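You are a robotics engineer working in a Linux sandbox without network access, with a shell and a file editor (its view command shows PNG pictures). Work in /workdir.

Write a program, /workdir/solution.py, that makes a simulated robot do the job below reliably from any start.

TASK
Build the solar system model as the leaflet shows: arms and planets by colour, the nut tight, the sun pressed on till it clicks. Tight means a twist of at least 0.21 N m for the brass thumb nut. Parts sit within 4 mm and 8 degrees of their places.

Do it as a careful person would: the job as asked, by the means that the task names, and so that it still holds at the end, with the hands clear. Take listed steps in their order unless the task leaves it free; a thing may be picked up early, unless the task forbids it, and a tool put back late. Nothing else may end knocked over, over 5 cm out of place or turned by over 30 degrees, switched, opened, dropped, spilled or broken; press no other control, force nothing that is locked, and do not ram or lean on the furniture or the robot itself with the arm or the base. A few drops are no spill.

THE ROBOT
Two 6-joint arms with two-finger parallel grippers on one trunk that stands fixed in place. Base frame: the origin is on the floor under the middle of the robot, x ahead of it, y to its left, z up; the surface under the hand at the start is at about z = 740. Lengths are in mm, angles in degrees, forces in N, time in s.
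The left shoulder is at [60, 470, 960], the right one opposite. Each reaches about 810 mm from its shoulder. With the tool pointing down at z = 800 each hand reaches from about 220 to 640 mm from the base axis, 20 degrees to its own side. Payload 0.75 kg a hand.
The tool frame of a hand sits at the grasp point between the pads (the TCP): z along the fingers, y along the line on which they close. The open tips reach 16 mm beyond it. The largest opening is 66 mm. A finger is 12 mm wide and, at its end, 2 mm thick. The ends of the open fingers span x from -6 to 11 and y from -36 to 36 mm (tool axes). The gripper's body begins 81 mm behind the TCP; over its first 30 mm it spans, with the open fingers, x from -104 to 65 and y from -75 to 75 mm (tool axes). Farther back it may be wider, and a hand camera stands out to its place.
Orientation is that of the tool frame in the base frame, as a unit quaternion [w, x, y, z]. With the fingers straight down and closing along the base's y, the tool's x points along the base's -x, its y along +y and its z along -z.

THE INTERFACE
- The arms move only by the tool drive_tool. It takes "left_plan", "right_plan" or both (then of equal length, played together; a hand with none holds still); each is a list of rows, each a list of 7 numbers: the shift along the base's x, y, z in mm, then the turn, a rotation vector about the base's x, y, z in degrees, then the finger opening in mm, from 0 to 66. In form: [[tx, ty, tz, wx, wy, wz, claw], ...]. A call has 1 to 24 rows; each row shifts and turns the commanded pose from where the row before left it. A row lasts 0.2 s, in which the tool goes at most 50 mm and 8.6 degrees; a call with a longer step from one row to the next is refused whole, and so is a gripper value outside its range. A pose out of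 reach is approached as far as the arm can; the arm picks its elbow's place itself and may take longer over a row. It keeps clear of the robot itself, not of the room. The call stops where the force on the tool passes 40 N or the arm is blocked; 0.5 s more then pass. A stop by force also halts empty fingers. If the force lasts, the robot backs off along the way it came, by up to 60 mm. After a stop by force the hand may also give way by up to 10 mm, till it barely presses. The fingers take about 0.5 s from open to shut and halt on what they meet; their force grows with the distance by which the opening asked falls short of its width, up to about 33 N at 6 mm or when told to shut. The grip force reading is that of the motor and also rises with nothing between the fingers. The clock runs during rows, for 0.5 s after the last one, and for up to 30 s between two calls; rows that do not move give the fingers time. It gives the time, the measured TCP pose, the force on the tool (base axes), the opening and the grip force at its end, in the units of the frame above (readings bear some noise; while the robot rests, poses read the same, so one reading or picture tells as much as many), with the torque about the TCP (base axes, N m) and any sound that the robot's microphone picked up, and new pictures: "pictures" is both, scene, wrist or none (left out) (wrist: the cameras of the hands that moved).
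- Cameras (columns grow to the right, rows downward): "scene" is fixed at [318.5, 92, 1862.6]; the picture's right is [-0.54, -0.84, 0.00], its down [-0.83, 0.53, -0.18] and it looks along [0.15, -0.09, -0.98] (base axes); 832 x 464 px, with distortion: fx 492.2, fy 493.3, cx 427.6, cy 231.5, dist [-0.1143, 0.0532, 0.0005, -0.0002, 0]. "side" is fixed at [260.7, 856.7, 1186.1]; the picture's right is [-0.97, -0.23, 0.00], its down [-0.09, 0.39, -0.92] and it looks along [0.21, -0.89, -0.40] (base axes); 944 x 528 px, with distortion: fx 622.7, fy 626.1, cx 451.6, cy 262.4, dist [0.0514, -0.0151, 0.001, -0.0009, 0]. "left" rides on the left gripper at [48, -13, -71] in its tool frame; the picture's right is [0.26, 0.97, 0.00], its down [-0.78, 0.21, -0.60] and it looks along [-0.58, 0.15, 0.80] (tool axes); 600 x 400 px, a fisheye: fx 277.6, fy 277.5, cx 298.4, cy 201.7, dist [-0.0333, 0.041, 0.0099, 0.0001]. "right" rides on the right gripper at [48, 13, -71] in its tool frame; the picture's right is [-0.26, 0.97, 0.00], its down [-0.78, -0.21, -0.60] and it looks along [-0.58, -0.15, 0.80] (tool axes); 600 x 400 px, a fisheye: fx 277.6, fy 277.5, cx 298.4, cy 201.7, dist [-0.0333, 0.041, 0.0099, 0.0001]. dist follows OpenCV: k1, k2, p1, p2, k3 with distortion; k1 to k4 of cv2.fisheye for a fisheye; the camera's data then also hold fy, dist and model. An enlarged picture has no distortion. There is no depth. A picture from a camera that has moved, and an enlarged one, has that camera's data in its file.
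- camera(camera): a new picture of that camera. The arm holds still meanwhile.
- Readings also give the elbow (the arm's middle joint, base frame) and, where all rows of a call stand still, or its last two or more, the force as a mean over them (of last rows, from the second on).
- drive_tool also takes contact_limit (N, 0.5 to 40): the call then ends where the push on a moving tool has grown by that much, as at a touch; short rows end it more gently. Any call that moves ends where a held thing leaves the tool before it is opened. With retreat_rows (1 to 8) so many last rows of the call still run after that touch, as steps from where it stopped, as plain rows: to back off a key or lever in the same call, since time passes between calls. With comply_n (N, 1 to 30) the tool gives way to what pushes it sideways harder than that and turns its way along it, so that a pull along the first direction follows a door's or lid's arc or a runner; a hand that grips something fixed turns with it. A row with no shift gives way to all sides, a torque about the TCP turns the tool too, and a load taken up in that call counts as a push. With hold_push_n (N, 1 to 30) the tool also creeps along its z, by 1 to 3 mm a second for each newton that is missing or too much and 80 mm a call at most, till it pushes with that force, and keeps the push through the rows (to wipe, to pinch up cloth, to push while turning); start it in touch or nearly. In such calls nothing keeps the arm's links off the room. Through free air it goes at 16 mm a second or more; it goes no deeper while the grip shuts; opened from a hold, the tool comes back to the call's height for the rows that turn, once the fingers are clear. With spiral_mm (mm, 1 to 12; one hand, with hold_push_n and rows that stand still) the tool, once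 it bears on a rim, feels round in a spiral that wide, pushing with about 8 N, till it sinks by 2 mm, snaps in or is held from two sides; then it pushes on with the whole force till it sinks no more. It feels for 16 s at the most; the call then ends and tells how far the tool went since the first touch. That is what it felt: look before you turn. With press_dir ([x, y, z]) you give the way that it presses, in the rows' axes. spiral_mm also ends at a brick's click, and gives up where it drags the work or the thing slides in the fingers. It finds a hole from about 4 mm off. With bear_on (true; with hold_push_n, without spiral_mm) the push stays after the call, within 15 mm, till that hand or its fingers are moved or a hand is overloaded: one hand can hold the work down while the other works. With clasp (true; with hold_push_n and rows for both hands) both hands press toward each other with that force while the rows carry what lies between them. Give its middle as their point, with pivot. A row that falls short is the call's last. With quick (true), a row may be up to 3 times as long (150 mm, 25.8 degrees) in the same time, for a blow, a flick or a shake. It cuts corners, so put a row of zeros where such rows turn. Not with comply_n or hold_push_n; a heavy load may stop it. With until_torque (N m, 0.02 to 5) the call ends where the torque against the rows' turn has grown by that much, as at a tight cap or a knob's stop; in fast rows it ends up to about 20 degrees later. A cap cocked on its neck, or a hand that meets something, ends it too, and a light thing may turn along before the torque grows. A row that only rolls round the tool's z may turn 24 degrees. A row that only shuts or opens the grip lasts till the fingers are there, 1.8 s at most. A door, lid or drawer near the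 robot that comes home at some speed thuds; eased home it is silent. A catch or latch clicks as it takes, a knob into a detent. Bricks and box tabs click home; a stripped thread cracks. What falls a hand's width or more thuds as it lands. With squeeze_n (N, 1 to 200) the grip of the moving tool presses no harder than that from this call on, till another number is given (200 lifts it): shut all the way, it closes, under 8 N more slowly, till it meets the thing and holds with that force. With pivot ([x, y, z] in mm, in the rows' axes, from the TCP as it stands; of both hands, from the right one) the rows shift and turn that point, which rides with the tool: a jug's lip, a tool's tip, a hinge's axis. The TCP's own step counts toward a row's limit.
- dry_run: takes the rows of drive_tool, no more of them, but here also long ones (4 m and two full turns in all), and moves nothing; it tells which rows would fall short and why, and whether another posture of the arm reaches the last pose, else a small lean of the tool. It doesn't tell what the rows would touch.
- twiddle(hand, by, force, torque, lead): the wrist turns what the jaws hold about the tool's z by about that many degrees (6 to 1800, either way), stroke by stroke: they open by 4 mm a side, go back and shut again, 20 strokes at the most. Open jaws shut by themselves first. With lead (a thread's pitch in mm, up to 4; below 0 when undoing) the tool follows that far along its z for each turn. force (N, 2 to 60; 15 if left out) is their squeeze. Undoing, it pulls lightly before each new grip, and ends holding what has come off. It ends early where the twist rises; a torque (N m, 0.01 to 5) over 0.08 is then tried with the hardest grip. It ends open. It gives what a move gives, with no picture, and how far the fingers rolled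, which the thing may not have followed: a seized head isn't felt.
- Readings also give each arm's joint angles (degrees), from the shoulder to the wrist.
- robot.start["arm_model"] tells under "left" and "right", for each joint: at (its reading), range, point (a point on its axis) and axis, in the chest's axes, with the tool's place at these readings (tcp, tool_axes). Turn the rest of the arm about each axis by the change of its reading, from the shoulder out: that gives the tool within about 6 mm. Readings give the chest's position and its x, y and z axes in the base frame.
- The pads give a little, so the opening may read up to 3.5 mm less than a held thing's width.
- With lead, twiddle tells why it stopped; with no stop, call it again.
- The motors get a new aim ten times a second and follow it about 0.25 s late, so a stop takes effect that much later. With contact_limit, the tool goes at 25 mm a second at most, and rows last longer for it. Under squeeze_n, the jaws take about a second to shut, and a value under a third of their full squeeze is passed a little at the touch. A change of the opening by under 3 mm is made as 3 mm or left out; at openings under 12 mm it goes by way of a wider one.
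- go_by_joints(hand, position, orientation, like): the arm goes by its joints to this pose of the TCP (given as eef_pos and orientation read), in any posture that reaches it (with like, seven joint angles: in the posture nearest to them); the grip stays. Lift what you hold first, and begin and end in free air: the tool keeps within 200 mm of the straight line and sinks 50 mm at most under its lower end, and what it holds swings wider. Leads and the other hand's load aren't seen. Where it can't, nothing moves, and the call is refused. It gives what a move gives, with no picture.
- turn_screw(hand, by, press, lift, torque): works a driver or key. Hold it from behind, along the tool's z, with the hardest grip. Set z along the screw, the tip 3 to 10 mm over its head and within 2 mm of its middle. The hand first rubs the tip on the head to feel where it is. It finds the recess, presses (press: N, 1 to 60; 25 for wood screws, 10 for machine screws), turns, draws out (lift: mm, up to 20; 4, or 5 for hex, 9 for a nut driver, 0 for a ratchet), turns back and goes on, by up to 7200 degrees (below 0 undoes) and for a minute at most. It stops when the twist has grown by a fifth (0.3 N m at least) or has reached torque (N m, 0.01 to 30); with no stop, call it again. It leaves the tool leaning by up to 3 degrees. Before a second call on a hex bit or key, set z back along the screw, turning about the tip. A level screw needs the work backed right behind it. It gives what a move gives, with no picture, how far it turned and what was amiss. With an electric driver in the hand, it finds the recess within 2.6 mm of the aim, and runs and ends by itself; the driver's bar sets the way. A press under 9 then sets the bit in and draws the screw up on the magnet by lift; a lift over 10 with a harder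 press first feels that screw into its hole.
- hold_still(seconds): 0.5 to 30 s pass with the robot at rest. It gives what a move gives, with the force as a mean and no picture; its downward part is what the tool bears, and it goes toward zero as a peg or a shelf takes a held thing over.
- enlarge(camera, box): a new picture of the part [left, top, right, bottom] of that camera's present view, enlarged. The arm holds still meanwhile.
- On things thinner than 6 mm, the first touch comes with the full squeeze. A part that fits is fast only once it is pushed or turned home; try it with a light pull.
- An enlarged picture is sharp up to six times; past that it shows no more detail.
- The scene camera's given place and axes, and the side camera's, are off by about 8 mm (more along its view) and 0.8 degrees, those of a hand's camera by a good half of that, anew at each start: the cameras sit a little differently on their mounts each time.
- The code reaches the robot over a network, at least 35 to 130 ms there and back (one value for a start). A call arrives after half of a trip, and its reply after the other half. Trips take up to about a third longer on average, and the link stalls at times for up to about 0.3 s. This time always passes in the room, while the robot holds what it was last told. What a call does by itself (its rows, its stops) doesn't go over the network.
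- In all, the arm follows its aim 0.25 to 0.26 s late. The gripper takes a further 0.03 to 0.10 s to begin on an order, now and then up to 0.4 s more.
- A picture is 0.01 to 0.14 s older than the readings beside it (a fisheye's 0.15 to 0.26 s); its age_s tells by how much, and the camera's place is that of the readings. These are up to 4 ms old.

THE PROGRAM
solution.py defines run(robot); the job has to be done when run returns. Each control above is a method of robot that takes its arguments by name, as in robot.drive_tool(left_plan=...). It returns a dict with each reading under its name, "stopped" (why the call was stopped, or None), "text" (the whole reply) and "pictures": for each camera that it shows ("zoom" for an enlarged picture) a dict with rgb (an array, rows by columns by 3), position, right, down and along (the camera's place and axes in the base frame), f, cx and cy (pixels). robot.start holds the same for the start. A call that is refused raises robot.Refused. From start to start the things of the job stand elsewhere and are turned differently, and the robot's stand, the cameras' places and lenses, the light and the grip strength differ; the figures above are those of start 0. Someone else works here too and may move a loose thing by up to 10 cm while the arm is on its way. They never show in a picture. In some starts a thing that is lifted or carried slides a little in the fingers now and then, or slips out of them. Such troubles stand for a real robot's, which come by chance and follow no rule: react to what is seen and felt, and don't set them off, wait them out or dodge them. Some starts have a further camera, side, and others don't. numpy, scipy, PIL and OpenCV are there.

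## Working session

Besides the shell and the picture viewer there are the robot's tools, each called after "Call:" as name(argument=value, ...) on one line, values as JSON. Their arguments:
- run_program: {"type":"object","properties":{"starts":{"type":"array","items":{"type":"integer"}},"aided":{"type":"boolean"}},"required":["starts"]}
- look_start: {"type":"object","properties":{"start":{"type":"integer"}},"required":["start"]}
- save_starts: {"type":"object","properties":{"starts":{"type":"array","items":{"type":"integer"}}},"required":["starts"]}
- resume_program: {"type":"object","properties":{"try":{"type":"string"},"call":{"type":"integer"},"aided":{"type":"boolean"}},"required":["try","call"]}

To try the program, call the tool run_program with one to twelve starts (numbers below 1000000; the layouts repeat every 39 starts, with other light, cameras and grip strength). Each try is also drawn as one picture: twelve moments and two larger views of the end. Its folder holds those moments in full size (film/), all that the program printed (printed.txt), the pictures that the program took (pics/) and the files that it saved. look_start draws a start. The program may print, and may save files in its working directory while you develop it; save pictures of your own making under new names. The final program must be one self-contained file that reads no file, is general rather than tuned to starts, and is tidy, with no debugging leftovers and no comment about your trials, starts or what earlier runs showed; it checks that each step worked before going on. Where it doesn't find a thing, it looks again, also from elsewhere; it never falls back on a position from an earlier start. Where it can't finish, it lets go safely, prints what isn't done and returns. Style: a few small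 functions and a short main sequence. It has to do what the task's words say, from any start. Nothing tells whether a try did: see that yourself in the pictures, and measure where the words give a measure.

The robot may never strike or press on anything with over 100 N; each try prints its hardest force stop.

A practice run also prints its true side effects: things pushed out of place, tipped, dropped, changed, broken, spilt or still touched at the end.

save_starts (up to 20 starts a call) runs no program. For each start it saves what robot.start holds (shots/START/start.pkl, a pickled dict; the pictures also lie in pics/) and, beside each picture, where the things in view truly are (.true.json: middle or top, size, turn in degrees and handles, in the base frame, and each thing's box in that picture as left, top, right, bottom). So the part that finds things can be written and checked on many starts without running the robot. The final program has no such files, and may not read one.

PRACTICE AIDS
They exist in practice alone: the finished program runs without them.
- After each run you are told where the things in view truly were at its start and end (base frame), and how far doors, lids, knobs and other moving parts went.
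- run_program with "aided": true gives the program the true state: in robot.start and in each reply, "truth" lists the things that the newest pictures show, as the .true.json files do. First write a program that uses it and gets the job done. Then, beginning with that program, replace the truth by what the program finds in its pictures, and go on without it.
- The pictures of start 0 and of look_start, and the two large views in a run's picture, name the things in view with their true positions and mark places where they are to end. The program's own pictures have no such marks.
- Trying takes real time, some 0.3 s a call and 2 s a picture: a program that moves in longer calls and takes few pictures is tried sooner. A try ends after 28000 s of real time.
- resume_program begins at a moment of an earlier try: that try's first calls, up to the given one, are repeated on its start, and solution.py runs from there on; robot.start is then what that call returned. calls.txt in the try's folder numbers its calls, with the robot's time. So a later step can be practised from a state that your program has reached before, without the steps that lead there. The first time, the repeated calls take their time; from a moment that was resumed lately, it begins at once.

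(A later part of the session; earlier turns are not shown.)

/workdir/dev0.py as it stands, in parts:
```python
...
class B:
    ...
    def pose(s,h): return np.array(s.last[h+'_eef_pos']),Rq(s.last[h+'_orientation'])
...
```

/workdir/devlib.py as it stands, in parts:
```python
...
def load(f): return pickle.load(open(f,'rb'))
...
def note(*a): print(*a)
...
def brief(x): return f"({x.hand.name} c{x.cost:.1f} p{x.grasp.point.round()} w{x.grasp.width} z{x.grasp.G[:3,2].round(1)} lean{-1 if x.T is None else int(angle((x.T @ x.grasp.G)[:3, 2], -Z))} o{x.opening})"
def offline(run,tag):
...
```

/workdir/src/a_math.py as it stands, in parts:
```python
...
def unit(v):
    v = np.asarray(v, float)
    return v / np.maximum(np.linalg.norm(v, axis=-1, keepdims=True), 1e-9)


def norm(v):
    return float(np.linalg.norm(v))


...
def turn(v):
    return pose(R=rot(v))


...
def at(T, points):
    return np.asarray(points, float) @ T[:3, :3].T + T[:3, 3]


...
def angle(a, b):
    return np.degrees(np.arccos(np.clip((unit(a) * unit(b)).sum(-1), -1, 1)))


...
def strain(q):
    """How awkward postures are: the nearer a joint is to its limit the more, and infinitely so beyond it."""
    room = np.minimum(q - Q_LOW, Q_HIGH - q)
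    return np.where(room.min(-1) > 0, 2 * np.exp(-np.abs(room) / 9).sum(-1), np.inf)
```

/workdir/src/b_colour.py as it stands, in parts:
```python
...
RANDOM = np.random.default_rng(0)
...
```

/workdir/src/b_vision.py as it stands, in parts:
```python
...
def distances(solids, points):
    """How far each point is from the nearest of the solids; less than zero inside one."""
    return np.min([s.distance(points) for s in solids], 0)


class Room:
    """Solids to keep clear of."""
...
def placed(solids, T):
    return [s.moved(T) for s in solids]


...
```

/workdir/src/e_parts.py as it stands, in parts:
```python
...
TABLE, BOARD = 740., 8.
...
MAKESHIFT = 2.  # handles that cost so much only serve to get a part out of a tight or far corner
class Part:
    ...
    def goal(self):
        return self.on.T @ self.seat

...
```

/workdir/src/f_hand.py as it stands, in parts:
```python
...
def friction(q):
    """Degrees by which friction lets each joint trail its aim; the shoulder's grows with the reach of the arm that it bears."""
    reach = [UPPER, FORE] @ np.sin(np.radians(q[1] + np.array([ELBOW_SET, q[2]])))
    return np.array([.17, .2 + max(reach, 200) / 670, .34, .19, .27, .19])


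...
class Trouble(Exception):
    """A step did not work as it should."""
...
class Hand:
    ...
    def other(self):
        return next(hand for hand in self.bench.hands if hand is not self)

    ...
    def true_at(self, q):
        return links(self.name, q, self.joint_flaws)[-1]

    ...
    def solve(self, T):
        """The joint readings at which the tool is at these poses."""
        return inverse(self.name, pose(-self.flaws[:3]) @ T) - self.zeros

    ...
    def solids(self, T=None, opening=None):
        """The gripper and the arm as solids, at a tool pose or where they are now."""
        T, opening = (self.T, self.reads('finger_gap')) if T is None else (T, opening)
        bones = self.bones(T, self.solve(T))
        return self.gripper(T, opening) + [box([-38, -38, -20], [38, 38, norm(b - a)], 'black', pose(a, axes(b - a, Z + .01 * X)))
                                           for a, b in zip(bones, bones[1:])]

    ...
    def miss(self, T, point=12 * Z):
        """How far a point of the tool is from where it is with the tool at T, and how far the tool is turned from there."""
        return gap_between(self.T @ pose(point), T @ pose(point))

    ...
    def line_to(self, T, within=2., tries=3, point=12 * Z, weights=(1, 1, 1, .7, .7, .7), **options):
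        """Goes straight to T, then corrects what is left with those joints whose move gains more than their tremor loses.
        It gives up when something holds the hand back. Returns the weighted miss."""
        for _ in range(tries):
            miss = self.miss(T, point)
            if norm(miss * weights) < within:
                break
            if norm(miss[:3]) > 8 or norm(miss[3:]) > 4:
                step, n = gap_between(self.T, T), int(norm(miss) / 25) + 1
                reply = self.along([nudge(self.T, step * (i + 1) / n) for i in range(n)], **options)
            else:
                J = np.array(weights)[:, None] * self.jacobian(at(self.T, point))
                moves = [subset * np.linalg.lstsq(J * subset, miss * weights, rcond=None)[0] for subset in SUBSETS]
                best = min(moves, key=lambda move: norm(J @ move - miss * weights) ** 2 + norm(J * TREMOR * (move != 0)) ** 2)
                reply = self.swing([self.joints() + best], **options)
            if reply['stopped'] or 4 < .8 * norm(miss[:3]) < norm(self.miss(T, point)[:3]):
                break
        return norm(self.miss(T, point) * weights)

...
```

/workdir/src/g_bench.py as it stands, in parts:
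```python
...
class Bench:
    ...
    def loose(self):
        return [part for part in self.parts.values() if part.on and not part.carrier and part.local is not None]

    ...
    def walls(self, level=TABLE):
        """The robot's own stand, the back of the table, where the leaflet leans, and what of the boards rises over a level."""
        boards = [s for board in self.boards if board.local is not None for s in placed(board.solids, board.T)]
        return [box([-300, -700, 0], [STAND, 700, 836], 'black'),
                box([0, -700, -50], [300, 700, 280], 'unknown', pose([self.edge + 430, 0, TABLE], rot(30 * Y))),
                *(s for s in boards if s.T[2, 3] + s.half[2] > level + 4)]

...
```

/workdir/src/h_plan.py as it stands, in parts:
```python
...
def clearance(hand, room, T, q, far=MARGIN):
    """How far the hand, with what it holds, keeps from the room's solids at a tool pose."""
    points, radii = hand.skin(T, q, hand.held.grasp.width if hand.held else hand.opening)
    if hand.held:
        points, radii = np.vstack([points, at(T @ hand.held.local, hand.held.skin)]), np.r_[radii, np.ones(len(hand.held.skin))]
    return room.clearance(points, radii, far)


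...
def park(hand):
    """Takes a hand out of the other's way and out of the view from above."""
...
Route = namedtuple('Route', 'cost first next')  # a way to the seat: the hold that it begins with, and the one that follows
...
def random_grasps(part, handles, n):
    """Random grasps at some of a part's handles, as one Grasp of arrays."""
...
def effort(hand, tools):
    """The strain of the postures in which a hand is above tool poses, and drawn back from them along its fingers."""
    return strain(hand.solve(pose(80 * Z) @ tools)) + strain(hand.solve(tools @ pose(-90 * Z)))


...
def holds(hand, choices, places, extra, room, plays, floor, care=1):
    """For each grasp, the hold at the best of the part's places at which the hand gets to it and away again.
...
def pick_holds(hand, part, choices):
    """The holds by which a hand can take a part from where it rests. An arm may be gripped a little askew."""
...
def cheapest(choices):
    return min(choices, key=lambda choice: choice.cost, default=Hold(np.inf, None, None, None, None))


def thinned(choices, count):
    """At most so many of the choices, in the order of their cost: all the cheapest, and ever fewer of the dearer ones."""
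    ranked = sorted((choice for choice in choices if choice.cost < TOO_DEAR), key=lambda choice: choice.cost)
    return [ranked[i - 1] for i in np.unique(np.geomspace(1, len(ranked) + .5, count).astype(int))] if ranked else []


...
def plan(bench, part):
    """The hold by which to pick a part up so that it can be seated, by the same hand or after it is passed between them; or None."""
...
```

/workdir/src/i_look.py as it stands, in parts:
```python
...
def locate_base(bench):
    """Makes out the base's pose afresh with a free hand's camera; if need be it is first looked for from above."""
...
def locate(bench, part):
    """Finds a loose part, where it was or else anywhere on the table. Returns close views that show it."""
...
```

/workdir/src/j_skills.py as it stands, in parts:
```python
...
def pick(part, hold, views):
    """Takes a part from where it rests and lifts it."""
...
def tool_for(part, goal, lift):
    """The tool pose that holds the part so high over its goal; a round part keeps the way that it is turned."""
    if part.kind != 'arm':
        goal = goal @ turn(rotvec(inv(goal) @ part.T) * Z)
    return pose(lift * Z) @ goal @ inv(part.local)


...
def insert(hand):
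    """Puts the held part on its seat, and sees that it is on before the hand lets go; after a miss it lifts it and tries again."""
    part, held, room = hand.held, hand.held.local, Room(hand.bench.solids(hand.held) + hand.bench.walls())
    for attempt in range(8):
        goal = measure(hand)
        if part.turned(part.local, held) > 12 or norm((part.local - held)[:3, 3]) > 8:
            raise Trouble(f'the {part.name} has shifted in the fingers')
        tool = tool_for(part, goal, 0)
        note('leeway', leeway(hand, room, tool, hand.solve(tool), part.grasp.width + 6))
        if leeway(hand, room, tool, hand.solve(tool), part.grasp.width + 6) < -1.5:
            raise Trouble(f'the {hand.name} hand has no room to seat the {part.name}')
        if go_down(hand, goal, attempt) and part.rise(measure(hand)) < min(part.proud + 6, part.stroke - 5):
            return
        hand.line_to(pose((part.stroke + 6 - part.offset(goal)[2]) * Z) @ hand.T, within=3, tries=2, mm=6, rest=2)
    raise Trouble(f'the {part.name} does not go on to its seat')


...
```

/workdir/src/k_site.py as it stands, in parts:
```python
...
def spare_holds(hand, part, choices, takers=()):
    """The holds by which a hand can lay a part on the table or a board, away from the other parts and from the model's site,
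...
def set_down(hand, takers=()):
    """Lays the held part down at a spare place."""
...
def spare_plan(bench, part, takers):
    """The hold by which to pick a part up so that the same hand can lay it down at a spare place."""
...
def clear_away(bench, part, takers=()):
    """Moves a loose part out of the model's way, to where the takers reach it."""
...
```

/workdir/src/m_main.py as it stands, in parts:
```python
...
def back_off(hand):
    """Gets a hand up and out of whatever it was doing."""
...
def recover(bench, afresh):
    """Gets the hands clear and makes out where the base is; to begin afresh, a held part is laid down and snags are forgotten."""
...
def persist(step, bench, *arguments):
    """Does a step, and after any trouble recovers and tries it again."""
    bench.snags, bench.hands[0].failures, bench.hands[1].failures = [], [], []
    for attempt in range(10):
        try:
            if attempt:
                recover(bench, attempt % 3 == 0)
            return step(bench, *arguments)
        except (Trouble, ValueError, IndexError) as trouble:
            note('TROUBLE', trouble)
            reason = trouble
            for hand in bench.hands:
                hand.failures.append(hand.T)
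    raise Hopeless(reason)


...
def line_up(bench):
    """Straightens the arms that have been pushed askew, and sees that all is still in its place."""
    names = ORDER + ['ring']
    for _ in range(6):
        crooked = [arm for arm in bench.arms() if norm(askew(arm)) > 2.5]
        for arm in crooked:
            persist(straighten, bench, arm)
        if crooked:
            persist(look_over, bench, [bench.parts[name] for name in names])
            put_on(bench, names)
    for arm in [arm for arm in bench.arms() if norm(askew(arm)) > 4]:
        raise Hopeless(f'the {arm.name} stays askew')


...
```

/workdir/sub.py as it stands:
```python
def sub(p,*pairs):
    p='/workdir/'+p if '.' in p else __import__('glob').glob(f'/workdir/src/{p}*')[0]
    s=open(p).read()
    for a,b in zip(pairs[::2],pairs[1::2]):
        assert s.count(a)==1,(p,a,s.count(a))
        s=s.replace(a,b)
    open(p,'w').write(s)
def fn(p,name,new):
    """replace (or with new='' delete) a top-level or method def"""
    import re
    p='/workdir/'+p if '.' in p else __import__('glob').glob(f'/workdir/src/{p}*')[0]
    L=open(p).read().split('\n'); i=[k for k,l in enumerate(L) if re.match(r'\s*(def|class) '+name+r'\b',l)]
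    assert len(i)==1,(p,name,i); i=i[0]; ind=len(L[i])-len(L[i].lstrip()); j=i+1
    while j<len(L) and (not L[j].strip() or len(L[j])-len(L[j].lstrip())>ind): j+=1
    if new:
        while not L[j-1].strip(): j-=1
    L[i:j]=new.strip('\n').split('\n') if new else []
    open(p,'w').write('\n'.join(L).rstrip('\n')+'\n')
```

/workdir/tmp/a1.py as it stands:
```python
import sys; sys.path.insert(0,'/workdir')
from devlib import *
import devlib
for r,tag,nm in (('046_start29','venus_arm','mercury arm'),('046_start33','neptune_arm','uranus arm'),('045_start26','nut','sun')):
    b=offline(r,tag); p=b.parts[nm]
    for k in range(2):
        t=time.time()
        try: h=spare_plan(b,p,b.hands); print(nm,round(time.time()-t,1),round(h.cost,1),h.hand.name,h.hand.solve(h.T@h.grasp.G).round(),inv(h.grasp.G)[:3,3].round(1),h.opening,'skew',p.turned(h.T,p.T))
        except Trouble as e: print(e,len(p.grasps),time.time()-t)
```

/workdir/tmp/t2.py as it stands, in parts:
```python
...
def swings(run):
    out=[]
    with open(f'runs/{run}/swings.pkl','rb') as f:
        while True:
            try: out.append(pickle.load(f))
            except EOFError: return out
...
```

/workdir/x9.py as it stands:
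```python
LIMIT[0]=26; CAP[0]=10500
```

```bash
cd /workdir && cat > tmp/e1.py <<'EOF'
from sub import *
fn('h_','grasps','''def skewed(part):
    """The poses into which the shutting fingers may turn a part, and their costs: an arm may be gripped askew, and then higher up."""
    skews = np.array([0, -12, 12, -24, 24, -33, 33] if part.kind == 'arm' else [0])
    places = [pose(abs(skew) / 11 * Z) @ part.T @ pose(part.middle) @ turn(skew * X) @ pose(-part.middle) for skew in skews]
    return np.array(places), np.abs(skews) / 8 + (skews / 28) ** 8


def grasps(bench, part, in_reach=False):
    """New random grasps in which the fingers touch the part nowhere else; if need be, only such as a hand reaches
    from above where the part is now, makeshift ones included. They are added to those known."""
    hand, own, known, wanted = bench.hands[0], Room(part.solids), len(part.grasps), np.arange(700)
    every = random_grasps(part, [handle for handle in part.handles if in_reach or handle.cost < MAKESHIFT], 200000 if in_reach else 700)
    if in_reach:
        tools = RANDOM.choice(skewed(part)[0], len(every.G)) @ every.G
        costs = np.min([strain(each.solve(tools)) + effort(each, tools) for each in bench.hands], 0) + (angle(tools[:, :3, 2], -Z) / 35) ** 6
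        wanted = np.argsort((2 + costs) * RANDOM.random(len(costs)))[:min((costs < 130).sum(), 700)]
    for grasp in map(Grasp, *(column[wanted] for column in every)):
        if own.clearance(at(grasp.G, hand.points + (grasp.width + 3) * hand.travel), hand.radii[:len(hand.points)], 3) > .9:
            part.grasps.append(grasp)
    return part.grasps[known:]
''')
fn('h_','pick_holds','''def pick_holds(hand, part, choices):
    """The holds by which a hand can take a part from where it rests."""
    skin, bench = at(part.T, part.skin), hand.bench

    def floor(grasp):
        lowest = skin[np.linalg.norm((skin - at(part.T, grasp.point))[:, :2], axis=1) < 8 + grasp.width / 2, 2].min()
        return np.clip(TABLE + BOARD + 2, lowest - 7 * (part.kind == 'ring'), lowest) - .5

    room = Room(bench.solids(part) + bench.walls(skin[:, 2].min()) + bench.snags)
    return holds(hand, choices, *skewed(part), room, (9, 5, 3), floor)
''')
fn('k_','spare_plan','''def spare_plan(bench, part, takers):
    """The hold by which to pick a part up so that the same hand can lay it down at a spare place; or None."""
    routes, part.grasps = [], []
    for good_enough in (3, 5, 7, 10, 15, np.inf):
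        choices = grasps(bench, part, good_enough > 3)
        for hand in bench.hands:
            picks = thinned(pick_holds(hand, part, choices), 150)
            routes += [Route(a.cost + b.cost, a, b) for a, b in zip(picks, spare_holds(hand, part, [a.grasp for a in picks], takers))]
        best = cheapest(routes)
        if best.cost < 6 * good_enough and best.first.cost < good_enough:
            note('SPARE', part.name, len(part.grasps), best.cost, brief(best.first))
            return best.first
''')
fn('k_','clear_away','''def clear_away(bench, part, takers=()):
    """Moves a loose part out of the model's way, to where the takers reach it. If no hand gets at it, a neighbour is moved instead."""
    if not part.carrier:
        gaps = {other: distances(placed(other.solids, other.T), at(part.T, part.skin)).min() for other in bench.loose() if other is not part}
        for part in [part] + sorted((other for other in gaps if gaps[other] < 45), key=gaps.get):
            views = locate(bench, part)
            if hold := spare_plan(bench, part, takers):
                pick(part, hold, views)
                break
        else:
            raise Trouble(f'no hand can take the {part.name} out of the way')
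    set_down(part.carrier, takers)
    locate(bench, part)
''')
EOF
PYTHONPATH=. python3 tmp/e1.py; ./py tmp/a1.py 2>&1 | cut -c1-220
```

```text
SPARE mercury arm 1007 21.851737218431204 (left c4.2 p[20.  0.  5.] w53.0 z[0.  0.9 0.5] lean27 o66.0)
mercury arm 9.8 4.2 left [ 22.  39.  96. -19.  70. 150.] [ 6.9 20.5 10.5] 66.0 skew 0.0
SPARE mercury arm 979 21.18137423660233 (left c4.4 p[ 0.  0. -2.] w25.0 z[0.4 0.9 0. ] lean25 o43.0)
mercury arm 10.0 4.4 left [ 27.  22. 130. -59.  25. 107.] [ 2.5  2.5 13. ] 43.0 skew 0.0
SPARE uranus arm 1848 31.417571302297702 (left c6.9 p[110.   0.   5.] w10.0 z[-0.3 -0.9  0. ] lean31 o16.0)
uranus arm 7.3 6.9 left [ 18.  64.  43.  19.  47. -95.] [-101.5   -5.    49.8] 16.0 skew 24.000000000000007
SPARE uranus arm 1828 31.25232538899349 (left c6.7 p[110.   0.   5.] w10.0 z[-0.3 -1.   0. ] lean28 o16.0)
uranus arm 7.8 6.7 left [ 20.  64.  42.  12.  47. -89.] [-103.6   -5.    41.6] 16.0 skew 24.000000000000007
SPARE sun 630 29.496394973943346 (right c6.7 p[0. 0. 0.] w56.4 z[ 0.9 -0.2 -0.5] lean61 o66.0)
sun 3.6 6.7 right [ 32.  69.  49.  84.  12. -80.] [ 2.4 -0.  12.3] 66.0 skew 8.537736462515939e-07
SPARE sun 655 30.47888398891679 (right c7.2 p[0. 0. 0.] w56.4 z[ 0.9 -0.3 -0.2] lean61 o66.0)
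sun 5.8 7.2 right [ 39.  69.  49. -86.  13. 106.] [ 2.4 -0.  12.6] 66.0 skew 8.537736462515939e-07
```

```bash
cd /workdir && cat > tmp/e1.py <<'EOF'
from sub import *
fn('k_','clear_away','''def clear_away(bench, part, takers=()):
    """Moves a loose part out of the model's way, to where the takers reach it. If no hand gets at it, a neighbour is moved instead."""
    gaps = {other: distances(placed(other.solids, other.T), at(part.T, part.skin)).min() for other in bench.loose() if other is not part}
    for each in [part] + sorted((other for other in gaps if gaps[other] < 45), key=gaps.get):
        if not each.carrier:
            views = locate(bench, each)
            if hold := spare_plan(bench, each, takers):
                pick(each, hold, views)
        if each.carrier:
            set_down(each.carrier, takers)
            return locate(bench, each)
    raise Trouble(f'no hand can take the {part.name} out of the way')
''')
fn('m_','recover','''def recover(bench, kept):
    """Gets the hands clear, makes out where the base is and lays down any held part that is not among those to be kept."""
    for hand in sorted(bench.hands, key=lambda hand: bool(hand.held)):
        back_off(hand)
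    for hand in bench.hands * 2 * any(hand.held for hand in bench.hands):
        with contextlib.suppress(Trouble):
            park(hand)
    if bench.site is not None:
        locate_base(bench)
    for hand in bench.hands:
        if hand.held and hand.held not in kept:
            set_down(hand)
''')
sub('m_','''    """Does a step, and after any trouble recovers and tries it again."""
    bench.snags, bench.hands[0].failures, bench.hands[1].failures = [], [], []
    for attempt in range(10):
        try:
            if attempt:
                recover(bench, attempt % 3 == 0)
''','''    """Does a step, and after any trouble recovers and tries it again; every third time it begins afresh, with empty hands."""
    bench.hands[0].failures, bench.hands[1].failures = [], []
    for attempt in range(10):
        bench.snags, kept = (bench.snags, arguments) if attempt % 3 else ([], ())
        try:
            if attempt:
                recover(bench, kept)
''')
EOF
PYTHONPATH=. python3 tmp/e1.py; W=170 ./lv 046_start65 930 1140 'pic|  arm|support' | head -50;  W=170 ./lv 046_start202 1420 1740 'pic|  arm|support' | head -70
```

```text
945 handover look [0 1.6 0.3 0.1 1 -0.7]
950 close in [-3.4 -2.9 -1.8 -0.1 0.9 0.2]
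955 gap 10.90 12.00 [1.2 -2 2.1 1.6 0.2 -0.4]
960 ONWARD 0.45 (right c2.5 p[7 0 5.] w12.0 z[0.2 0 -1 ] lean13 o18.0)
987 measure 0.51 [-0.5 0 0.5 1.3 1.2 -0.2] [2 -0.2 33.5] 1
987 leeway -3.11
987 TROUBLE the right hand has no room to seat the earth arm
1010 locate base 0.68 [0.5 0.1 0 0 0 0.1]
1010 ONWARD 1.48 (right c3.5 p[7 0 5.] w12.0 z[0.2 0 -1 ] lean12 o18.0)
1035 measure 0.30 [0.4 -0.3 0.1 -1 -0.5 0.2] [0.5 0.1 33.3] 1
1035 leeway -3.08
1035 TROUBLE the right hand has no room to seat the earth arm
1059 locate base 0.68 [0 0.4 0 0 0 0 ]
1059 ONWARD 2.29 (right c4.3 p[7 0 5.] w12.0 z[0.2 0 -1 ] lean12 o18.0)
1083 measure 0.44 [0.1 0.1 -0.4 -0.3 0 0 ] [-0.8 0.6 30.6] 1
1083 leeway -2.64
1083 TROUBLE the right hand has no room to seat the earth arm
1104 locate base 0.67 [0 0 0 0 0 0.]
1119 set down earth arm [649.2 -493.1 758.7] 0 [-1.1 3 1.3 0 0.3 0.3]
1134 locate earth arm 2 0.66 [648.6 -494.2 751.5] 12 7.33
1134 PLAN earth arm 473 3.93 (right c1.3 p[23 0 5.] w12.0 z[0.3 0 -1 ] lean5 o30.0) (right c2.9 p[23 0 5.] w12.0 z[0.3 0 -1 ] lean17 o22.0)
1434 measure 0.39 [-0.2 0.3 1.4 -0.2 -0.2 0 ] [1.1 2.1 35.3] 1
1434 leeway -0.28
1437 hover 0.69 [-0.1 0.4 0.7]
1439 entry [-0.6 0 -5.8]
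1441 pushed [-0.6 0.4 0.4]
1441 measure 0.38 [0.6 -0.1 -0.3 0.2 1.3 0.2] [-1 0.3 0.2] 1
1441 let go []
1446 CHECK saturn arm 0.45 [-0.3 0.8 0.8 -3.7 -0.8 0 ]
1446 STATE saturn_arm
1459 locate jupiter arm 2 0.60 [515.6 316.5 769.4] 0 0.91
1459 PLAN jupiter arm 2033 10.76 (left c4.1 p[75 0 5.] w12.0 z[-0.6 0 -0.8] lean38 o30.0) (right c3.9 p[11 0 5.] w12.0 z[0.3 0 -0.9] lean20 o22.0)
1492 last look 0.86 [0 0.4 0 0 -0.6 0 ]
1497 close in [-1.1 -0.4 0.5 0.3 0.2 0 ]
1498 gap 10.80 12.00 [-1 -1 -0.3 0.1 0.2 0 ]
1500 REPLY drive_tool stopped in row 4 (left hand): the held thing left the tool
1500 TROUBLE the jupiter arm slipped out of the left hand
1510 locate base 0.58 [-0.6 -0.1 0 0 0 0 ]
1521 locate jupiter arm 2 0.60 [517.5 313.6 769.6] 0 10.39
1521 PLAN jupiter arm 1991 11.02 (left c4.9 p[80 0 5.] w12.0 z[-0.6 0 -0.8] lean35 o30.0) (right c3.3 p[23 0 5.] w12.0 z[0.3 0 -0.9] lean19 o22.0)
1550 last look 0.79 [0 0.3 0 0 -0.2 0 ]
1554 close in [-0.2 -0.1 0.3 0.2 0.1 0.4]
1556 gap 10.80 12.00 [-0.2 -0.3 0.4 0.2 0.2 0.2]
1560 ONWARD 5.89 (right c3.0 p[7 0 5.] w12.0 z[0.2 0 -1 ] lean13 o22.0)
1581 handover look [1.6 0.2 1 -0.1 -0.2 0.5]
1585 close in [0.5 -1.9 -1.2 -0.3 0.5 0 ]
1588 gap 10.80 12.00 [0.8 0 2.9 0.2 0.2 -0.1]
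1593 ONWARD 0.06 (right c2.1 p[7 0 5.] w12.0 z[0.2 0 -1 ] lean13 o18.0)
1611 measure 0.55 [-1.2 -0.6 -0.5 -0.1 0 -0.6] [-1.1 0.8 30.9] 2
1611 leeway -1.54
1611 TROUBLE the right hand has no room to seat the jupiter arm
1636 locate base 0.53 [0.6 0.6 0 0 0 0.4]
1636 ONWARD 0.80 (right c2.8 p[7 0 5.] w12.0 z[0.2 0 -1 ] lean13 o22.0)
1657 measure 0.51 [-0.4 0 0.3 -2.7 0.8 -0.1] [0.6 0.6 30.6] 1
1657 leeway -1.63
1657 TROUBLE the right hand has no room to seat the jupiter arm
1680 locate base 0.60 [1.1 0.3 0 0 0 -0.1]
1695 set down jupiter arm [583.3 -568.4 756.3] 14 [0.8 -1.5 2 -0.1 0.3 0 ]
1711 locate jupiter arm 2 0.61 [585.1 -569.4 751.8] 9 4.90
1711 PLAN jupiter arm 515 4.63 (right c1.0 p[10 0 5.] w12.0 z[0 0 -1.] lean6 o30.0) (right c4.1 p[10 0 5.] w12.0 z[0 0 -1.] lean2 o22.0)
1723 last look 0.91 [-0.1 0.1 -0.1 0.2 -0.1 -0.1]
1725 close in [-0.8 -2.4 -0.4 -0.3 0 -0.4]
1729 gap 10.80 12.00 [-0.5 0.5 2.4 0.5 0.4 -0.3]
1732 ONWARD 1.50 (right c3.5 p[10 0 5.] w12.0 z[0 0 -1.] lean2 o22.0)
```

```bash
cd /workdir && cat > tmp/e1.py <<'EOF'
from sub import *
sub('j_','''        tool = tool_for(part, goal, 0)
        note('leeway\'''','''        tool = tool_for(part, goal, 3)
        note('leeway\'''')
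EOF
PYTHONPATH=. python3 tmp/e1.py; W=150 ./lv 046_start32 2100 2200 'pic|  arm|support' | head -30;  W=150 ./lv 046_start66 2090 2170 'pic|  arm|support' | head -30; W=150 ./lv 046_start66 2380 2515 'pic|  arm|support|stem' | head -40
```

```text
2105 grip nut [-0.6 -1.3 17.9] 0.38 28.20
2117 stroke 131.40 -0.00 [-0.1 -1.2 16.7] 0.66 28.20
2126 grip nut [0.6 -0.9 19.1] 1.11 28.50
2138 REPLY drive_tool stopped in row 19 (right hand): the torque grew by the amount asked
2138 stroke 106.50 -0.20 [-3.7 -0.1 21.1] 4.71 28.50
2145 grip nut [-0.1 -1.8 13.2] 0.30 28.20
2147 twist 0.12 -144.60 27.90 [0.3 0 ]
2148 twist 0.10 -142.50 27.90 [0.9 -0.1]
2150 twist 0.20 -140.80 27.60 [1.3 -0.1]
2151 twist 0.22 -139.10 27.60 [1.4 -0.5]
2152 twist 0.26 -137.20 27.60 [1.2 -0.8]
2154 twist 0.26 -135.20 27.60 [1.5 -1 ]
2155 twist 0.27 -133.20 27.60 [2 -0.8]
2157 twist 0.16 -130.20 27.30 [1.9 -1.5]
2158 twist 0.18 -128.60 27.00 [2.2 -1.7]
2159 stroke -128.60 -0.09 [2.1 -3.5 13.9] 1.02 27.00
2165 grip nut [4.2 -0.8 22.2] 1.87 24.90
2165 TROUBLE the right hand missed the nut
2178 locate base 0.58 [-4.7 -3.5 0 0 0 -5.2]
2178 nut holds 8.52 (right c0.4 p[0 0 16.] w44 z[0 0 -1.] lean0 o46) (left c5.5 p[66 0 5.] w12 z[-0.9 0 -0.5] lean59 o28) (-145, 275)
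2200 close in [3.7 2.3 1.8 0.3 -0.2 0.2]
2098 grip nut [-0.3 -1.7 18.1] 0.23 28.50
2109 stroke 129.80 0.13 [-3 0.5 17.9] 1.98 28.10
2117 grip nut [0.1 -1.7 19.1] 0.53 28.10
2123 REPLY drive_tool stopped in row 14 (right hand): the torque grew by the amount asked
2123 stroke -66.80 -0.10 [-1.5 -4.1 19.5] 2.25 28.10
2128 grip nut [2.2 0 12.6] 0.89 27.40
2129 twist 0.06 -145.50 27.40 [0.1 0 ]
2130 twist -0.00 -143.60 27.40 [0.2 -0.2]
2132 twist 0.06 -141.50 27.40 [0.3 -0.4]
2133 twist 0.10 -139.90 27.40 [0.5 -0.5]
2134 twist -0.06 -136.60 27.40 [0.5 -0.7]
2136 twist -0.08 -134.50 27.00 [1 -0.9]
2137 twist -0.00 -133.00 26.20 [2.5 -0.9]
2138 twist -0.02 -131.00 25.80 [2.8 -1.1]
2140 twist 0.11 -129.50 25.80 [3 -1.3]
2141 stroke -130.00 -0.12 [5.3 -1.4 12.1] 0.60 25.80
2147 grip nut [10 -1.1 28.3] 0.24 0.00
2147 TROUBLE the right hand missed the nut
2162 locate base 0.06 [13.1 -7.8 0 0 0 -68 ]
2166 locate base 0.28 [-6.3 -4.7 0 0 0 -6.8]
2390 handover look [-0.2 -0.5 0.6 -0.2 0 0.1]
2395 close in [0.6 0.6 -0.9 -0.3 0.6 -0.4]
2396 gap 54.30 56.40 [0.6 0.7 -0.1 -0.3 0.6 -0.4]
2400 ONWARD -1.14 (left c0.9 p[0 0 0.] w56.4 z[-0.4 0.1 -0.9] lean21 o66.0)
2426 measure 0.38 [0.1 0.4 -0.1 0.5 0.7 0 ] [-0.4 2.1 27.5] 1
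2434 measure 0.40 [-0.1 0.5 -0.1 0.5 0.7 0 ] [-0.3 1.9 27 ] 2
2434 leeway 8
2436 hover 0.77 [-0.6 -0.3 3 ]
2438 entry [-0.7 0.2 -5.6]
2439 pushed [0.9 -1.8 0.5]
2439 measure 0.44 [0.8 -0.3 0 2.3 2.1 0 ] [-0.2 -0.2 0.8] 1
2439 let go [7, 9, 12]
2446 CHECK sun 0.24 [3 -1.1 -1.4 0.4 -3.8 0 ]
2446 TROUBLE the sun does not sit in its place
2458 locate base 0.59 [-0.6 -1.2 0 0 0 0.1]
2477 locate sun 2 0.31 [340.6 -65.9 875.5] 83 3.12
2486 locate sun 3 0.29 [340.9 -65.4 875.2] 31 0.65
2495 locate sun 4 0.55 [340.9 -65.3 874.9] 28 0.29
2495 STATE sun
2507 close in [-2.2 -0.8 2.8 -0.4 0.3 0 ]
2512 press 8 [3 2.7 0.2] [4.4 6.4 10.7] 24.30
2514 REPLY drive_tool None heard: snap
2514 press 14 [4.6 2.6 -1 ] [1.1 2.2 15.4] 24.70
```

```bash
cd /workdir && cat > tmp/a2.py <<'EOF'
import sys; sys.path.insert(0,'/workdir')
from devlib import *
for run,t0,t1 in(('046_start66',2108,2148),('046_start32',2137,2166)):
  f=open(f'runs/{run}/swings.pkl','rb'); b=offline(run,'nut'); H={h.name:h for h in b.hands}; g=b.parts['nut'].goal[:3,3]
  while True:
    try: n,q0,s0,st,q1,mm,rest,c,t=pickle.load(f)
    except EOFError: break
    if t0<t<t1:
        h=H[n]; print(c,round(t),(st[-1]-q0).round(1),(q1-st[-1]).round(1),s0[1].round(1),(h.true_at(q0)[:3,3]-g).round(1),(h.true_at(st[-1])[:3,3]-g).round(1),(h.true_at(q1)[:3,3]-g).round(1))
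  print(q1)
EOF
./py tmp/a2.py
```

```text
1007 2115 [ 0.  -1.9  3.   0.  -4.4  0. ] [ 0.1 -0.2  0.3 -0.2 -0.1 -0.2] 0.0 [-1.  -1.1 17. ] [-0.   0.5 19. ] [-0.6  0.  19.4]
1008 2116 [-0.1  0.   0.   0.   0.   0.4] [-0.  -0.2  0.5  0.  -0.6 -0.4] -0.6 [-0.6  0.  19.4] [-0.2 -0.2 19.4] [-0.1 -0.8 18.8]
1013 2126 [-0.3  0.2  0.   0.6 -1.7 -0.6] [-0.3  0.9 -0.2  0.1 -0.2 -0.2] 0.0 [-3.  -4.  20.6] [ 0.5  0.4 18.6] [ 2.3 -1.1 12. ]
1026 2144 [ 0.5 -0.8 -0.1  0.   0.9  0.5] [ 0.4  0.5 -0.4 -0.   0.4  0.1] 0.0 [ 4.3 -1.1 11.6] [ 0.4  0.4 18.7] [-2.7  2.2 16.5]
1028 2145 [-0.3 -0.2  0.  -0.8  0.   0. ] [-0.3 -0.8 -0.1  0.3  0.1 -0.3] 0.0 [-4.2  2.3 16.6] [ 0.4  0.  18.4] [ 2.7  0.9 25.6]
[ -1.4 -40.9 120.1   0.4  97.2  17.9]
1001 2144 [ -0.3  -3.9   8.1  -0.  -10.5  -0.1] [-0.   0.2  0.6 -0.1 -0.6 -0.7] 0.0 [-2.   0.8 22.9] [ 0.5 -0.2 18. ] [-0.1 -1.8 13.2]
1014 2162 [ 0.4 -0.5  0.   0.   0.   0.4] [ 0.2 -0.4  0.1  0.   0.  -0.7] 0.0 [ 2.1 -3.  14. ] [ 0.1  0.2 18.6] [-1.1  1.6 21.5]
1016 2164 [-0.4  0.4  0.   0.  -0.5 -0.4] [-0.2 -0.4  0.   0.3 -0.2 -0.5] 0.0 [-2.2  2.2 22.8] [ 0.8  0.4 18.9] [ 2.7  1.3 22.9]
[ -5.5 -31.5 116.9   2.2  95.8  14.8]
```

```bash
cd /workdir && cat > tmp/e1.py <<'EOF'
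from sub import *
sub('f_','''4 < .8 * norm(miss[:3]) < norm(self.miss(T, point)[:3]):''','''4 < .8 * norm(miss[:3]) < self.miss(T, point)[:3] @ unit(miss[:3]):''')
EOF
PYTHONPATH=. python3 tmp/e1.py; cat tmp/sw.py; sed -i 's/04\[45\]/046/' tmp/sw.py; ./py tmp/sw.py | cut -c1-250; grep -h "straighten\|centred" runs/046*/log.txt | cut -c1-150
```

```text
import re,sys,glob
for d in sorted(glob.glob('runs/04[45]_start*')):
    seq={}
    for l in open(d+'/log.txt'):
        m=re.match(r'\[\d+ c(\d+) t(\d+)\]\s+arm (\w+) arm (.*)',l)
        if m:
            f=eval(m.group(4).replace('np.float64',''))
            b=max(f,key=lambda x:x[0]); seq.setdefault(m.group(3),[]).append((int(m.group(2)),b[2]))
    out=[]
    for a,s in seq.items():
        if max(abs(x[1]) for x in s)>3.2:
            t=[];last=None
            for tt,v in s:
                if last is None or abs(v-last)>1.2: t.append(f'{tt}:{v}'); last=v
            out.append(a+' '+' '.join(t))
    print(d[5:],' | '.join(out)[:400])
046_start202 earth 1776:-0.1 2539:1.4 2557:3.7 2563:5.9 3400:3.5 3481:-0.7 | mars 1776:1.5 2431:-0.0 2443:1.6 2448:2.9 | saturn 1776:1.0 3192:2.7 3211:10.2 3383:8.2 3400:6.2 3481:-1.5 | neptune 1776:-2.5 2883:-0.7 3017:4.8 3035:2.4
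046_start29 
046_start30 mars 1532:-1.2 2288:-2.7 3065:-4.0 3099:0.6
046_start31 mercury 1586:0.1 3377:3.6 3462:-0.7 | mars 1586:-0.9 2353:0.6 2370:2.0 2383:3.7 2396:4.9 3377:3.5 3462:-1.5 | jupiter 1586:-0.1 3181:1.5 3226:3.2 3274:1.1 3377:-0.3 | saturn 1586:-0.1 3097:-1.6 3377:-3.4 3462:1.3
046_start32 mercury 1646:-0.3 3015:-3.5 3028:-6.0 3061:-4.6 3733:0.8 | jupiter 1646:0.9 3484:-1.7 3562:-3.9 3671:-5.3 3733:-0.7
046_start33 
046_start62 saturn 1804:-1.9 3445:-0.6 3477:-8.4 3746:0.2
046_start64 jupiter 1610:1.7 3054:-3.1 3069:-1.8 3075:-3.7 3172:-1.8 | neptune 1610:0.2 2731:-1.6 2754:-2.9 3172:-4.2 3259:1.0
046_start65 earth 2037:-3.0 3034:0.0 3895:-3.4 3926:-1.7
046_start66 jupiter 1736:-1.0 3479:0.4 3486:3.2 3680:-0.2
046_start92 
[5943 c1626 t3400] straighten earth arm [2.4 2.6 0. ] (right c1.0 p[0. 0. 0.] w25.0 z[ 0.  0. -1.] lean2 o39.0)
[5970 c1640 t3422] centred [ 0.1  0.9  0.   1.7 -0.6  0.1] -0.72 23.20
[5981 c1643 t3426] straighten mars arm [-0.1  3.5  0. ] (right c1.8 p[0. 0. 0.] w21.0 z[ 0.2  0.1 -1. ] lean14 o35.0)
[6005 c1655 t3444] centred [-2.  -0.9 -1.8  0.  -0.8  0. ] 0.81 19.20
[6014 c1659 t3449] straighten saturn arm [-6.1 -0.2  0. ] (left c0.9 p[0. 0. 2.] w58.0 z[-0.  0. -1.] lean0 o66.0)
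[6068 c1673 t3473] centred [-0.9  0.6 -1.8  0.7  0.1 -0.2] -0.89 55.00
[5368 c1485 t3065] straighten mars arm [-0.1  4.   0. ] (right c1.1 p[0. 0. 0.] w21.0 z[-0.2  0.  -1. ] lean9 o35.0)
[5396 c1498 t3087] centred [ 0.4 -0.2  0.5  2.   0.6 -0.1] 0.24 19.00
[6073 c1650 t3377] straighten mercury arm [1.  3.4 0. ] (right c2.0 p[0. 0. 0.] w18.0 z[-0.2  0.1 -1. ] lean11 o32.0)
[6104 c1664 t3398] centred [ 0.8  0.3  3.4 -0.3 -1.5 -0.2] -0.57 15.60
[6112 c1667 t3402] straighten mars arm [-3.1 -1.5  0. ] (left c0.9 p[0. 0. 0.] w21.0 z[-0.1  0.1 -1. ] lean5 o35.0)
[6148 c1682 t3428] centred [ 0.7 -1.4  1.3  0.  -0.3  0.1] -0.05 18.90
[6157 c1685 t3432] straighten saturn arm [-1.4  3.1  0. ] (right c0.8 p[0. 0. 2.] w58.0 z[ 0.1 -0.  -1. ] lean4 o66.0)
[6201 c1699 t3455] centred [ 0.6 -0.3  0.6  1.5  0.1 -0.3] 0.52 55.40
[6933 c1764 t3671] straighten mercury arm [ 0.2 -3.8  0. ] (right c1.7 p[0. 0. 0.] w18.0 z[-0.1  0.1 -1. ] lean6 o32.0)
[6988 c1781 t3698] centred [-1.8 -1.   0.9 -0.8  1.6  0.1] -0.94 16.20
[7003 c1785 t3703] straighten jupiter arm [-0.4  5.2  0. ] (right c0.9 p[0. 0. 0.] w46.0 z[ 0.1 -0.1 -1. ] lean6 o60.0)
[7035 c1798 t3724] centred [-0.1  0.6  0.3  1.3  1.1 -0.2] -0.60 44.10
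[6549 c1775 t3670] straighten earth arm [2.7 0.5 0. ] (right c1.1 p[0. 0. 0.] w25.0 z[-0.1 -0.  -1. ] lean8 o39.0)
[6585 c1792 t3696] centred [ 0.3  0.3  1.  -1.1 -1.8  0.5] -0.38 23.30
[6592 c1795 t3700] straighten saturn arm [ 7.1 -5.6  0. ] (right c2.6 p[0. 0. 2.] w58.0 z[ 0.3 -0.1 -0.9] lean19 o66.0)
[6615 c1808 t3719] straighten saturn arm [ 7.1 -5.6  0. ] (right c3.3 p[0. 0. 2.] w58.0 z[ 0.4  0.2 -0.9] lean27 o66.0)
[6657 c1821 t3737] centred [ 1.2  0.1  2.8 -0.1 -0.6 -0.6] -0.89 55.20
[5489 c1509 t3172] straighten mercury arm [-0.6  3.1  0. ] (right c0.9 p[0. 0. 0.] w18.0 z[-0.2  0.  -1. ] lean9 o32.0)
[5513 c1520 t3192] centred [-0.5  0.5 -1.5  1.8  0.7  0.1] -0.58 16.20
[5520 c1523 t3196] straighten saturn arm [-2.4  1.4  0. ] (left c1.2 p[0. 0. 2.] w58.0 z[-0.1 -0.1 -1. ] lean7 o66.0)
[5563 c1540 t3224] centred [ 0.1  0.9  0.7  1.8  0.6 -0.6] -0.39 56.80
[5570 c1543 t3228] straighten neptune arm [2.2 3.5 0. ] (left c1.0 p[0. 0. 0.] w31.0 z[-0.1 -0.  -1. ] lean6 o45.0)
[5606 c1560 t3250] centred [-0.3 -0.7 -0.3  1.3  0.2 -0.9] 0.72 29.00
[5631 c1572 t3259] straighten venus arm [-2.2  1.4  0. ] (right c1.0 p[0. 0. 0.] w24.0 z[ 0.   0.1 -1. ] lean6 o38.0)
[5657 c1587 t3281] centred [-0.9  0.1  0.6 -1.5  0.8 -0.4] -0.80 22.30
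[7044 c1904 t3895] straighten earth arm [-0.6  3.4  0. ] (right c0.9 p[0. 0. 0.] w25.0 z[-0.1 -0.  -1. ] lean3 o39.0)
[7076 c1917 t3918] centred [ 0.4 -0.4 -0.5  0.6 -1.2  0.1] 0.42 23.20
[7098 c1929 t3926] straighten uranus arm [-0.6  2.6  0. ] (right c2.0 p[0. 0. 0.] w32.0 z[ 0.3  0.2 -1. ] lean18 o46.0)
[7130 c1945 t3951] centred [-0.2 -0.2 -2.1  1.3  1.3 -0.1] 0.17 30.20
[6103 c1751 t3627] straighten venus arm [-1.   2.5  0. ] (right c0.9 p[0. 0. 0.] w24.0 z[-0.1  0.1 -1. ] lean4 o38.0)
[6128 c1763 t3646] centred [-0.1  0.8 -0.4  0.6 -0.   0.3] -0.77 22.00
[6135 c1766 t3650] straighten jupiter arm [1.1 3.  0. ] (right c1.1 p[0. 0. 0.] w46.0 z[-0.1  0.1 -1. ] lean9 o60.0)
[6164 c1783 t3671] centred [ 1.4  0.3  3.2 -0.1 -0.2 -0.2] -0.81 42.90
```

```bash
cd /workdir && cat runs/046_start32/printed.txt | cut -c1-200; ls runs/046_start32 | grep -v "^v[0-9]\|^state"; cat > tmp/fin.py <<'EOF'
import numpy as np,re,sys
# base, eight arm middles, seven balls
D={
'202':[(385,-74),(348,-110),(384,-132),(429,-121),(456,-75),(441,-19),(387,12),(320,-5),(282,-73),(333,-124),(383,-159),(452,-145),(496,-74),(475,14),(389,68),(276,41),21],
'62':[(408,-105),(356,-113),(373,-152),(418,-169),(465,-147),(486,-93),(458,-36),(394,-12),(325,-45),(336,-116),(358,-173),(424,-202),(497,-171),(533,-85),(491,10),(384,51),-14],
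'64':[(370,-70),(320,-83),(341,-120),(386,-132),(431,-107),(446,-51),(415,5),(348,22),(282,-17),(300,-88),(328,-143),(394,-164),(465,-127),(493,-40),(443,52),(334,85),-9],
'66':[(318,-59),(270,-40),(265,-83),(293,-119),(346,-125),(391,-89),(398,-26),(355,28),(278,36),(251,-32),(240,-94),(281,-150),(362,-161),(435,-107),(449,-4),(379,87),-44],
'65':[(357,-64),(346,-14),(308,-33),(294,-78),(319,-124),(374,-141),(430,-111),(450,-44),(413,22),(342,6),(286,-17),(261,-86),(297,-157),(385,-187),(476,-141),(512,-30),-100],
'30':[(353,-59),(388,-21),(349,-1),(305,-15),(282,-63),(299,-117),(358,-146),(423,-123),(455,-55),(402,-6),(348,26),(281,7),(242,-65),(267,-152),(361,-201),(470,-166),-155],
'31':[(374,-42),(422,-62),(427,-18),(397,18),(345,23),(301,-15),(296,-80),(341,-131),(417,-136),(441,-70),(452,-7),(409,50),(329,59),(256,1),(246,-104),(319,-190),137],
'32':[(374,-83),(425,-77),(412,-38),(368,-19),(319,-38),(296,-90),(317,-148),(383,-177),(454,-148),(446,-75),(429,-18),(366,15),(288,-13),(248,-94),(281,-190),(390,-240),163]}
names='mercury venus earth mars jupiter saturn uranus neptune'.split()
for s,d in D.items():
    yaw=d[-1]; P=np.array(d[:-1],float); c=P[0]; pts=np.vstack([P[9:],P[8]])-c
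    a=np.radians(yaw+202.5+45*np.arange(8)); n=np.c_[-np.sin(a),np.cos(a)]
    lat=(pts*n).sum(1); lat[7]*=2
    last={}
    for l in open(f'runs/046_start{s}/log.txt'):
        m=re.match(r'\[\d+ c(\d+) t(\d+)\]\s+arm (\w+) arm (.*)',l)
        if m: last[m.group(3)]=max(eval(m.group(4).replace('np.float64','')),key=lambda x:x[0])[2]
    est=np.array([last[k] for k in names]); R=np.array([72,85,98,111,126,142,158,174])
    print(s,'true',lat.round(1),'est',est,'yaw off %.2f'%np.degrees(((lat-est)@R)/(R@R)))
EOF
python3 tmp/fin.py
```

```text
The model is built.
calls.txt
film.png
log.txt
printed.txt
solution.py
swings.pkl
202 true [ 0.5  0.2 -0.3  2.9  1.9 -0.3 -0.1  3.4] est [-0.1  1.5 -0.7  1.7  0.4 -1.5 -1.1  1.9] yaw off 0.40
62 true [ 0.2  0.3  1.5 -0.1  1.3  1.7  0.7  2.3] est [-0.4  0.5  1.2 -0.5 -0.1  0.2 -0.8  0.1] yaw off 0.50
64 true [ 1.2  2.3  1.4  1.   0.5  1.5 -1.2  1.6] est [ 0.1  1.9  0.3 -0.6 -1.1  1.7 -0.7  0.8] yaw off 0.29
66 true [-0.6  1.  -1.1 -0.3 -1.8 -1.8 -3.2 -2.4] est [-0.1  1.3 -1.1  0.1 -0.2  0.8 -1.4 -1.2] yaw off -0.53
65 true [-0.5 -1.5  0.7 -0.6  0.7 -1.  -0.4 -2. ] est [-0.3 -1.4 -2.  -1.8  1.3  0.5  0.6 -0.2] yaw off -0.18
30 true [-0.3  1.3 -0.   1.2 -0.6  1.8  0.2 -0.9] est [-0.6  1.5 -0.8  0.6 -0.5  2.  -0.4 -0.5] yaw off 0.05
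31 true [-2.8 -0.5 -0.6 -0.9  1.   3.3  0.3  0.3] est [-0.7  0.2 -0.6 -1.5 -0.5  1.3 -1.  -0.1] yaw off 0.28
32 true [ 1.1 -1.1 -1.4  0.7 -1.1 -3.7  0.9  1.5] est [ 0.8 -0.9 -0.6  0.9 -0.7 -2.4  0.7  2.2] yaw off -0.20
```

```bash
cd /workdir && sed -i 's/if norm(askew(arm)) > 2.5\]/if norm(askew(arm)) > 2.2]/' src/m_main.py && python3 - <<'EOF'
import glob,re,collections,os
L=collections.defaultdict(list)
for d in sorted(glob.glob('runs/0[34]*_start*')):
    r,s=re.findall(r'\d+',d)[:2]
    if int(r)<38: continue
    p=open(d+'/printed.txt').read() if os.path.exists(d+'/printed.txt') else ''
    L[int(s)%39].append(f"{r}:{s}{'+' if 'is built' in p else '-'}")
for k in range(39): print(k,*L[k],end=' | ')
EOF
./mk x9.py; python3 strip.py tmp/final.py; wc -l tmp/final.py
```

```text
0 040:39- | 1 038:1- 040:40+ | 2 038:2- 040:41- 041:80- 044:119+ | 3 039:3- 040:42- 041:81+ | 4 041:43+ | 5 038:5- 041:44+ | 6 041:45+ | 7 039:7- 040:46- 041:85- 044:124- 045:163- 046:202+ | 8 041:47- 044:86+ | 9 039:9- 040:9- | 10 041:49+ | 11 041:50- 042:50+ 043:50+ 044:89+ | 12 039:12- 040:51+ 043:51+ | 13 041:52- 044:91+ | 14 044:14- 045:53- 046:92- | 15 044:15+ | 16 040:55- | 17 044:17+ | 18 044:18- 045:57+ | 19 044:19+ | 20 040:59- | 21 045:21+ | 22 045:22+ | 23 045:23- 046:62+ | 24 045:24+ | 25 045:25- 046:64+ | 26 045:26- 046:65+ | 27 045:27- 046:66+ | 28 045:28+ | 29 046:29- | 30 046:30+ | 31 046:31+ | 32 046:32+ | 33 046:33- | 34 038:34- | 35 | 36 040:36- 041:75- 044:114+ | 37 | 38 | unused wish {'q'}
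unused wish {'q'}
dead const _
dead const _
dead const _
dead const _
[] 2508 lines 160
2507 tmp/final.py
```

```bash
cd /workdir && free -m | head -2; sed -i 's/200000 if in_reach/120000 if in_reach/' src/h_plan.py; cat > tmp/a4.py <<'EOF'
import sys; sys.path.insert(0,'/workdir')
from devlib import *
import devlib
for r,tag,nm in (('046_start33','neptune_arm','uranus arm'),('046_start33','venus_arm','mercury arm'),('046_start30','venus_arm','mercury arm'),('046_start30','sun','mars')):
    b=offline(r,tag); p=b.parts[nm]; t=time.time(); h=plan(b,p); print(nm,h is None,time.time()-t)
b=offline('045_start26','nut')
for k in range(3): print(spare_plan(b,b.parts['sun'],b.hands) is None)
print(friction(np.array([60,39,57,0,83,0.])),friction(np.array([60,-37,122,0,83,0.])))
EOF
./py tmp/a4.py 2>&1 | cut -c1-200; ./mk x9.py
```

```text
               total        used        free      shared  buff/cache   available
Mem:            3984         375        3377          13         479        3609
PLAN uranus arm 2030 11.833181646524887 (left c6.8 p[105.   0.   5.] w10.0 z[-0.3 -0.9  0. ] lean31 o16.0) (right c2.3 p[5. 0. 5.] w12.0 z[-0.1  0.  -1. ] lean3 o22.0)
uranus arm False 17.854734420776367
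mercury arm True 37.62727332115173
PLAN mercury arm 462 4.353775807039599 (left c1.0 p[18.  0.  5.] w12.0 z[-0.3  0.  -1. ] lean16 o30.0) (left c3.8 p[18.  0.  5.] w12.0 z[-0.3  0.  -1. ] lean16 o22.0)
mercury arm False 3.1364033222198486
PLAN mars 601 1.0600824251082188 (right c0.5 p[0. 0. 0.] w21.0 z[-0.1 -0.1 -1. ] lean7 o39.0) (right c0.5 p[0. 0. 0.] w21.0 z[-0.1 -0.1 -1. ] lean7 o31.0)
mars False 15.955186128616333
SPARE sun 605 31.43024911077166 (right c6.8 p[0. 0. 0.] w56.4 z[ 0.9 -0.2 -0.5] lean63 o66.0)
False
SPARE sun 605 29.40375422760012 (right c6.5 p[0. 0. 0.] w56.4 z[ 0.9 -0.3 -0.2] lean59 o66.0)
False
SPARE sun 629 29.20376811359373 (right c6.7 p[0. 0. 0.] w56.4 z[ 0.8 -0.3 -0.5] lean58 o66.0)
False
[0.17 1.   0.34 0.19 0.27 0.19] [0.17 0.5  0.34 0.19 0.27 0.19]
```

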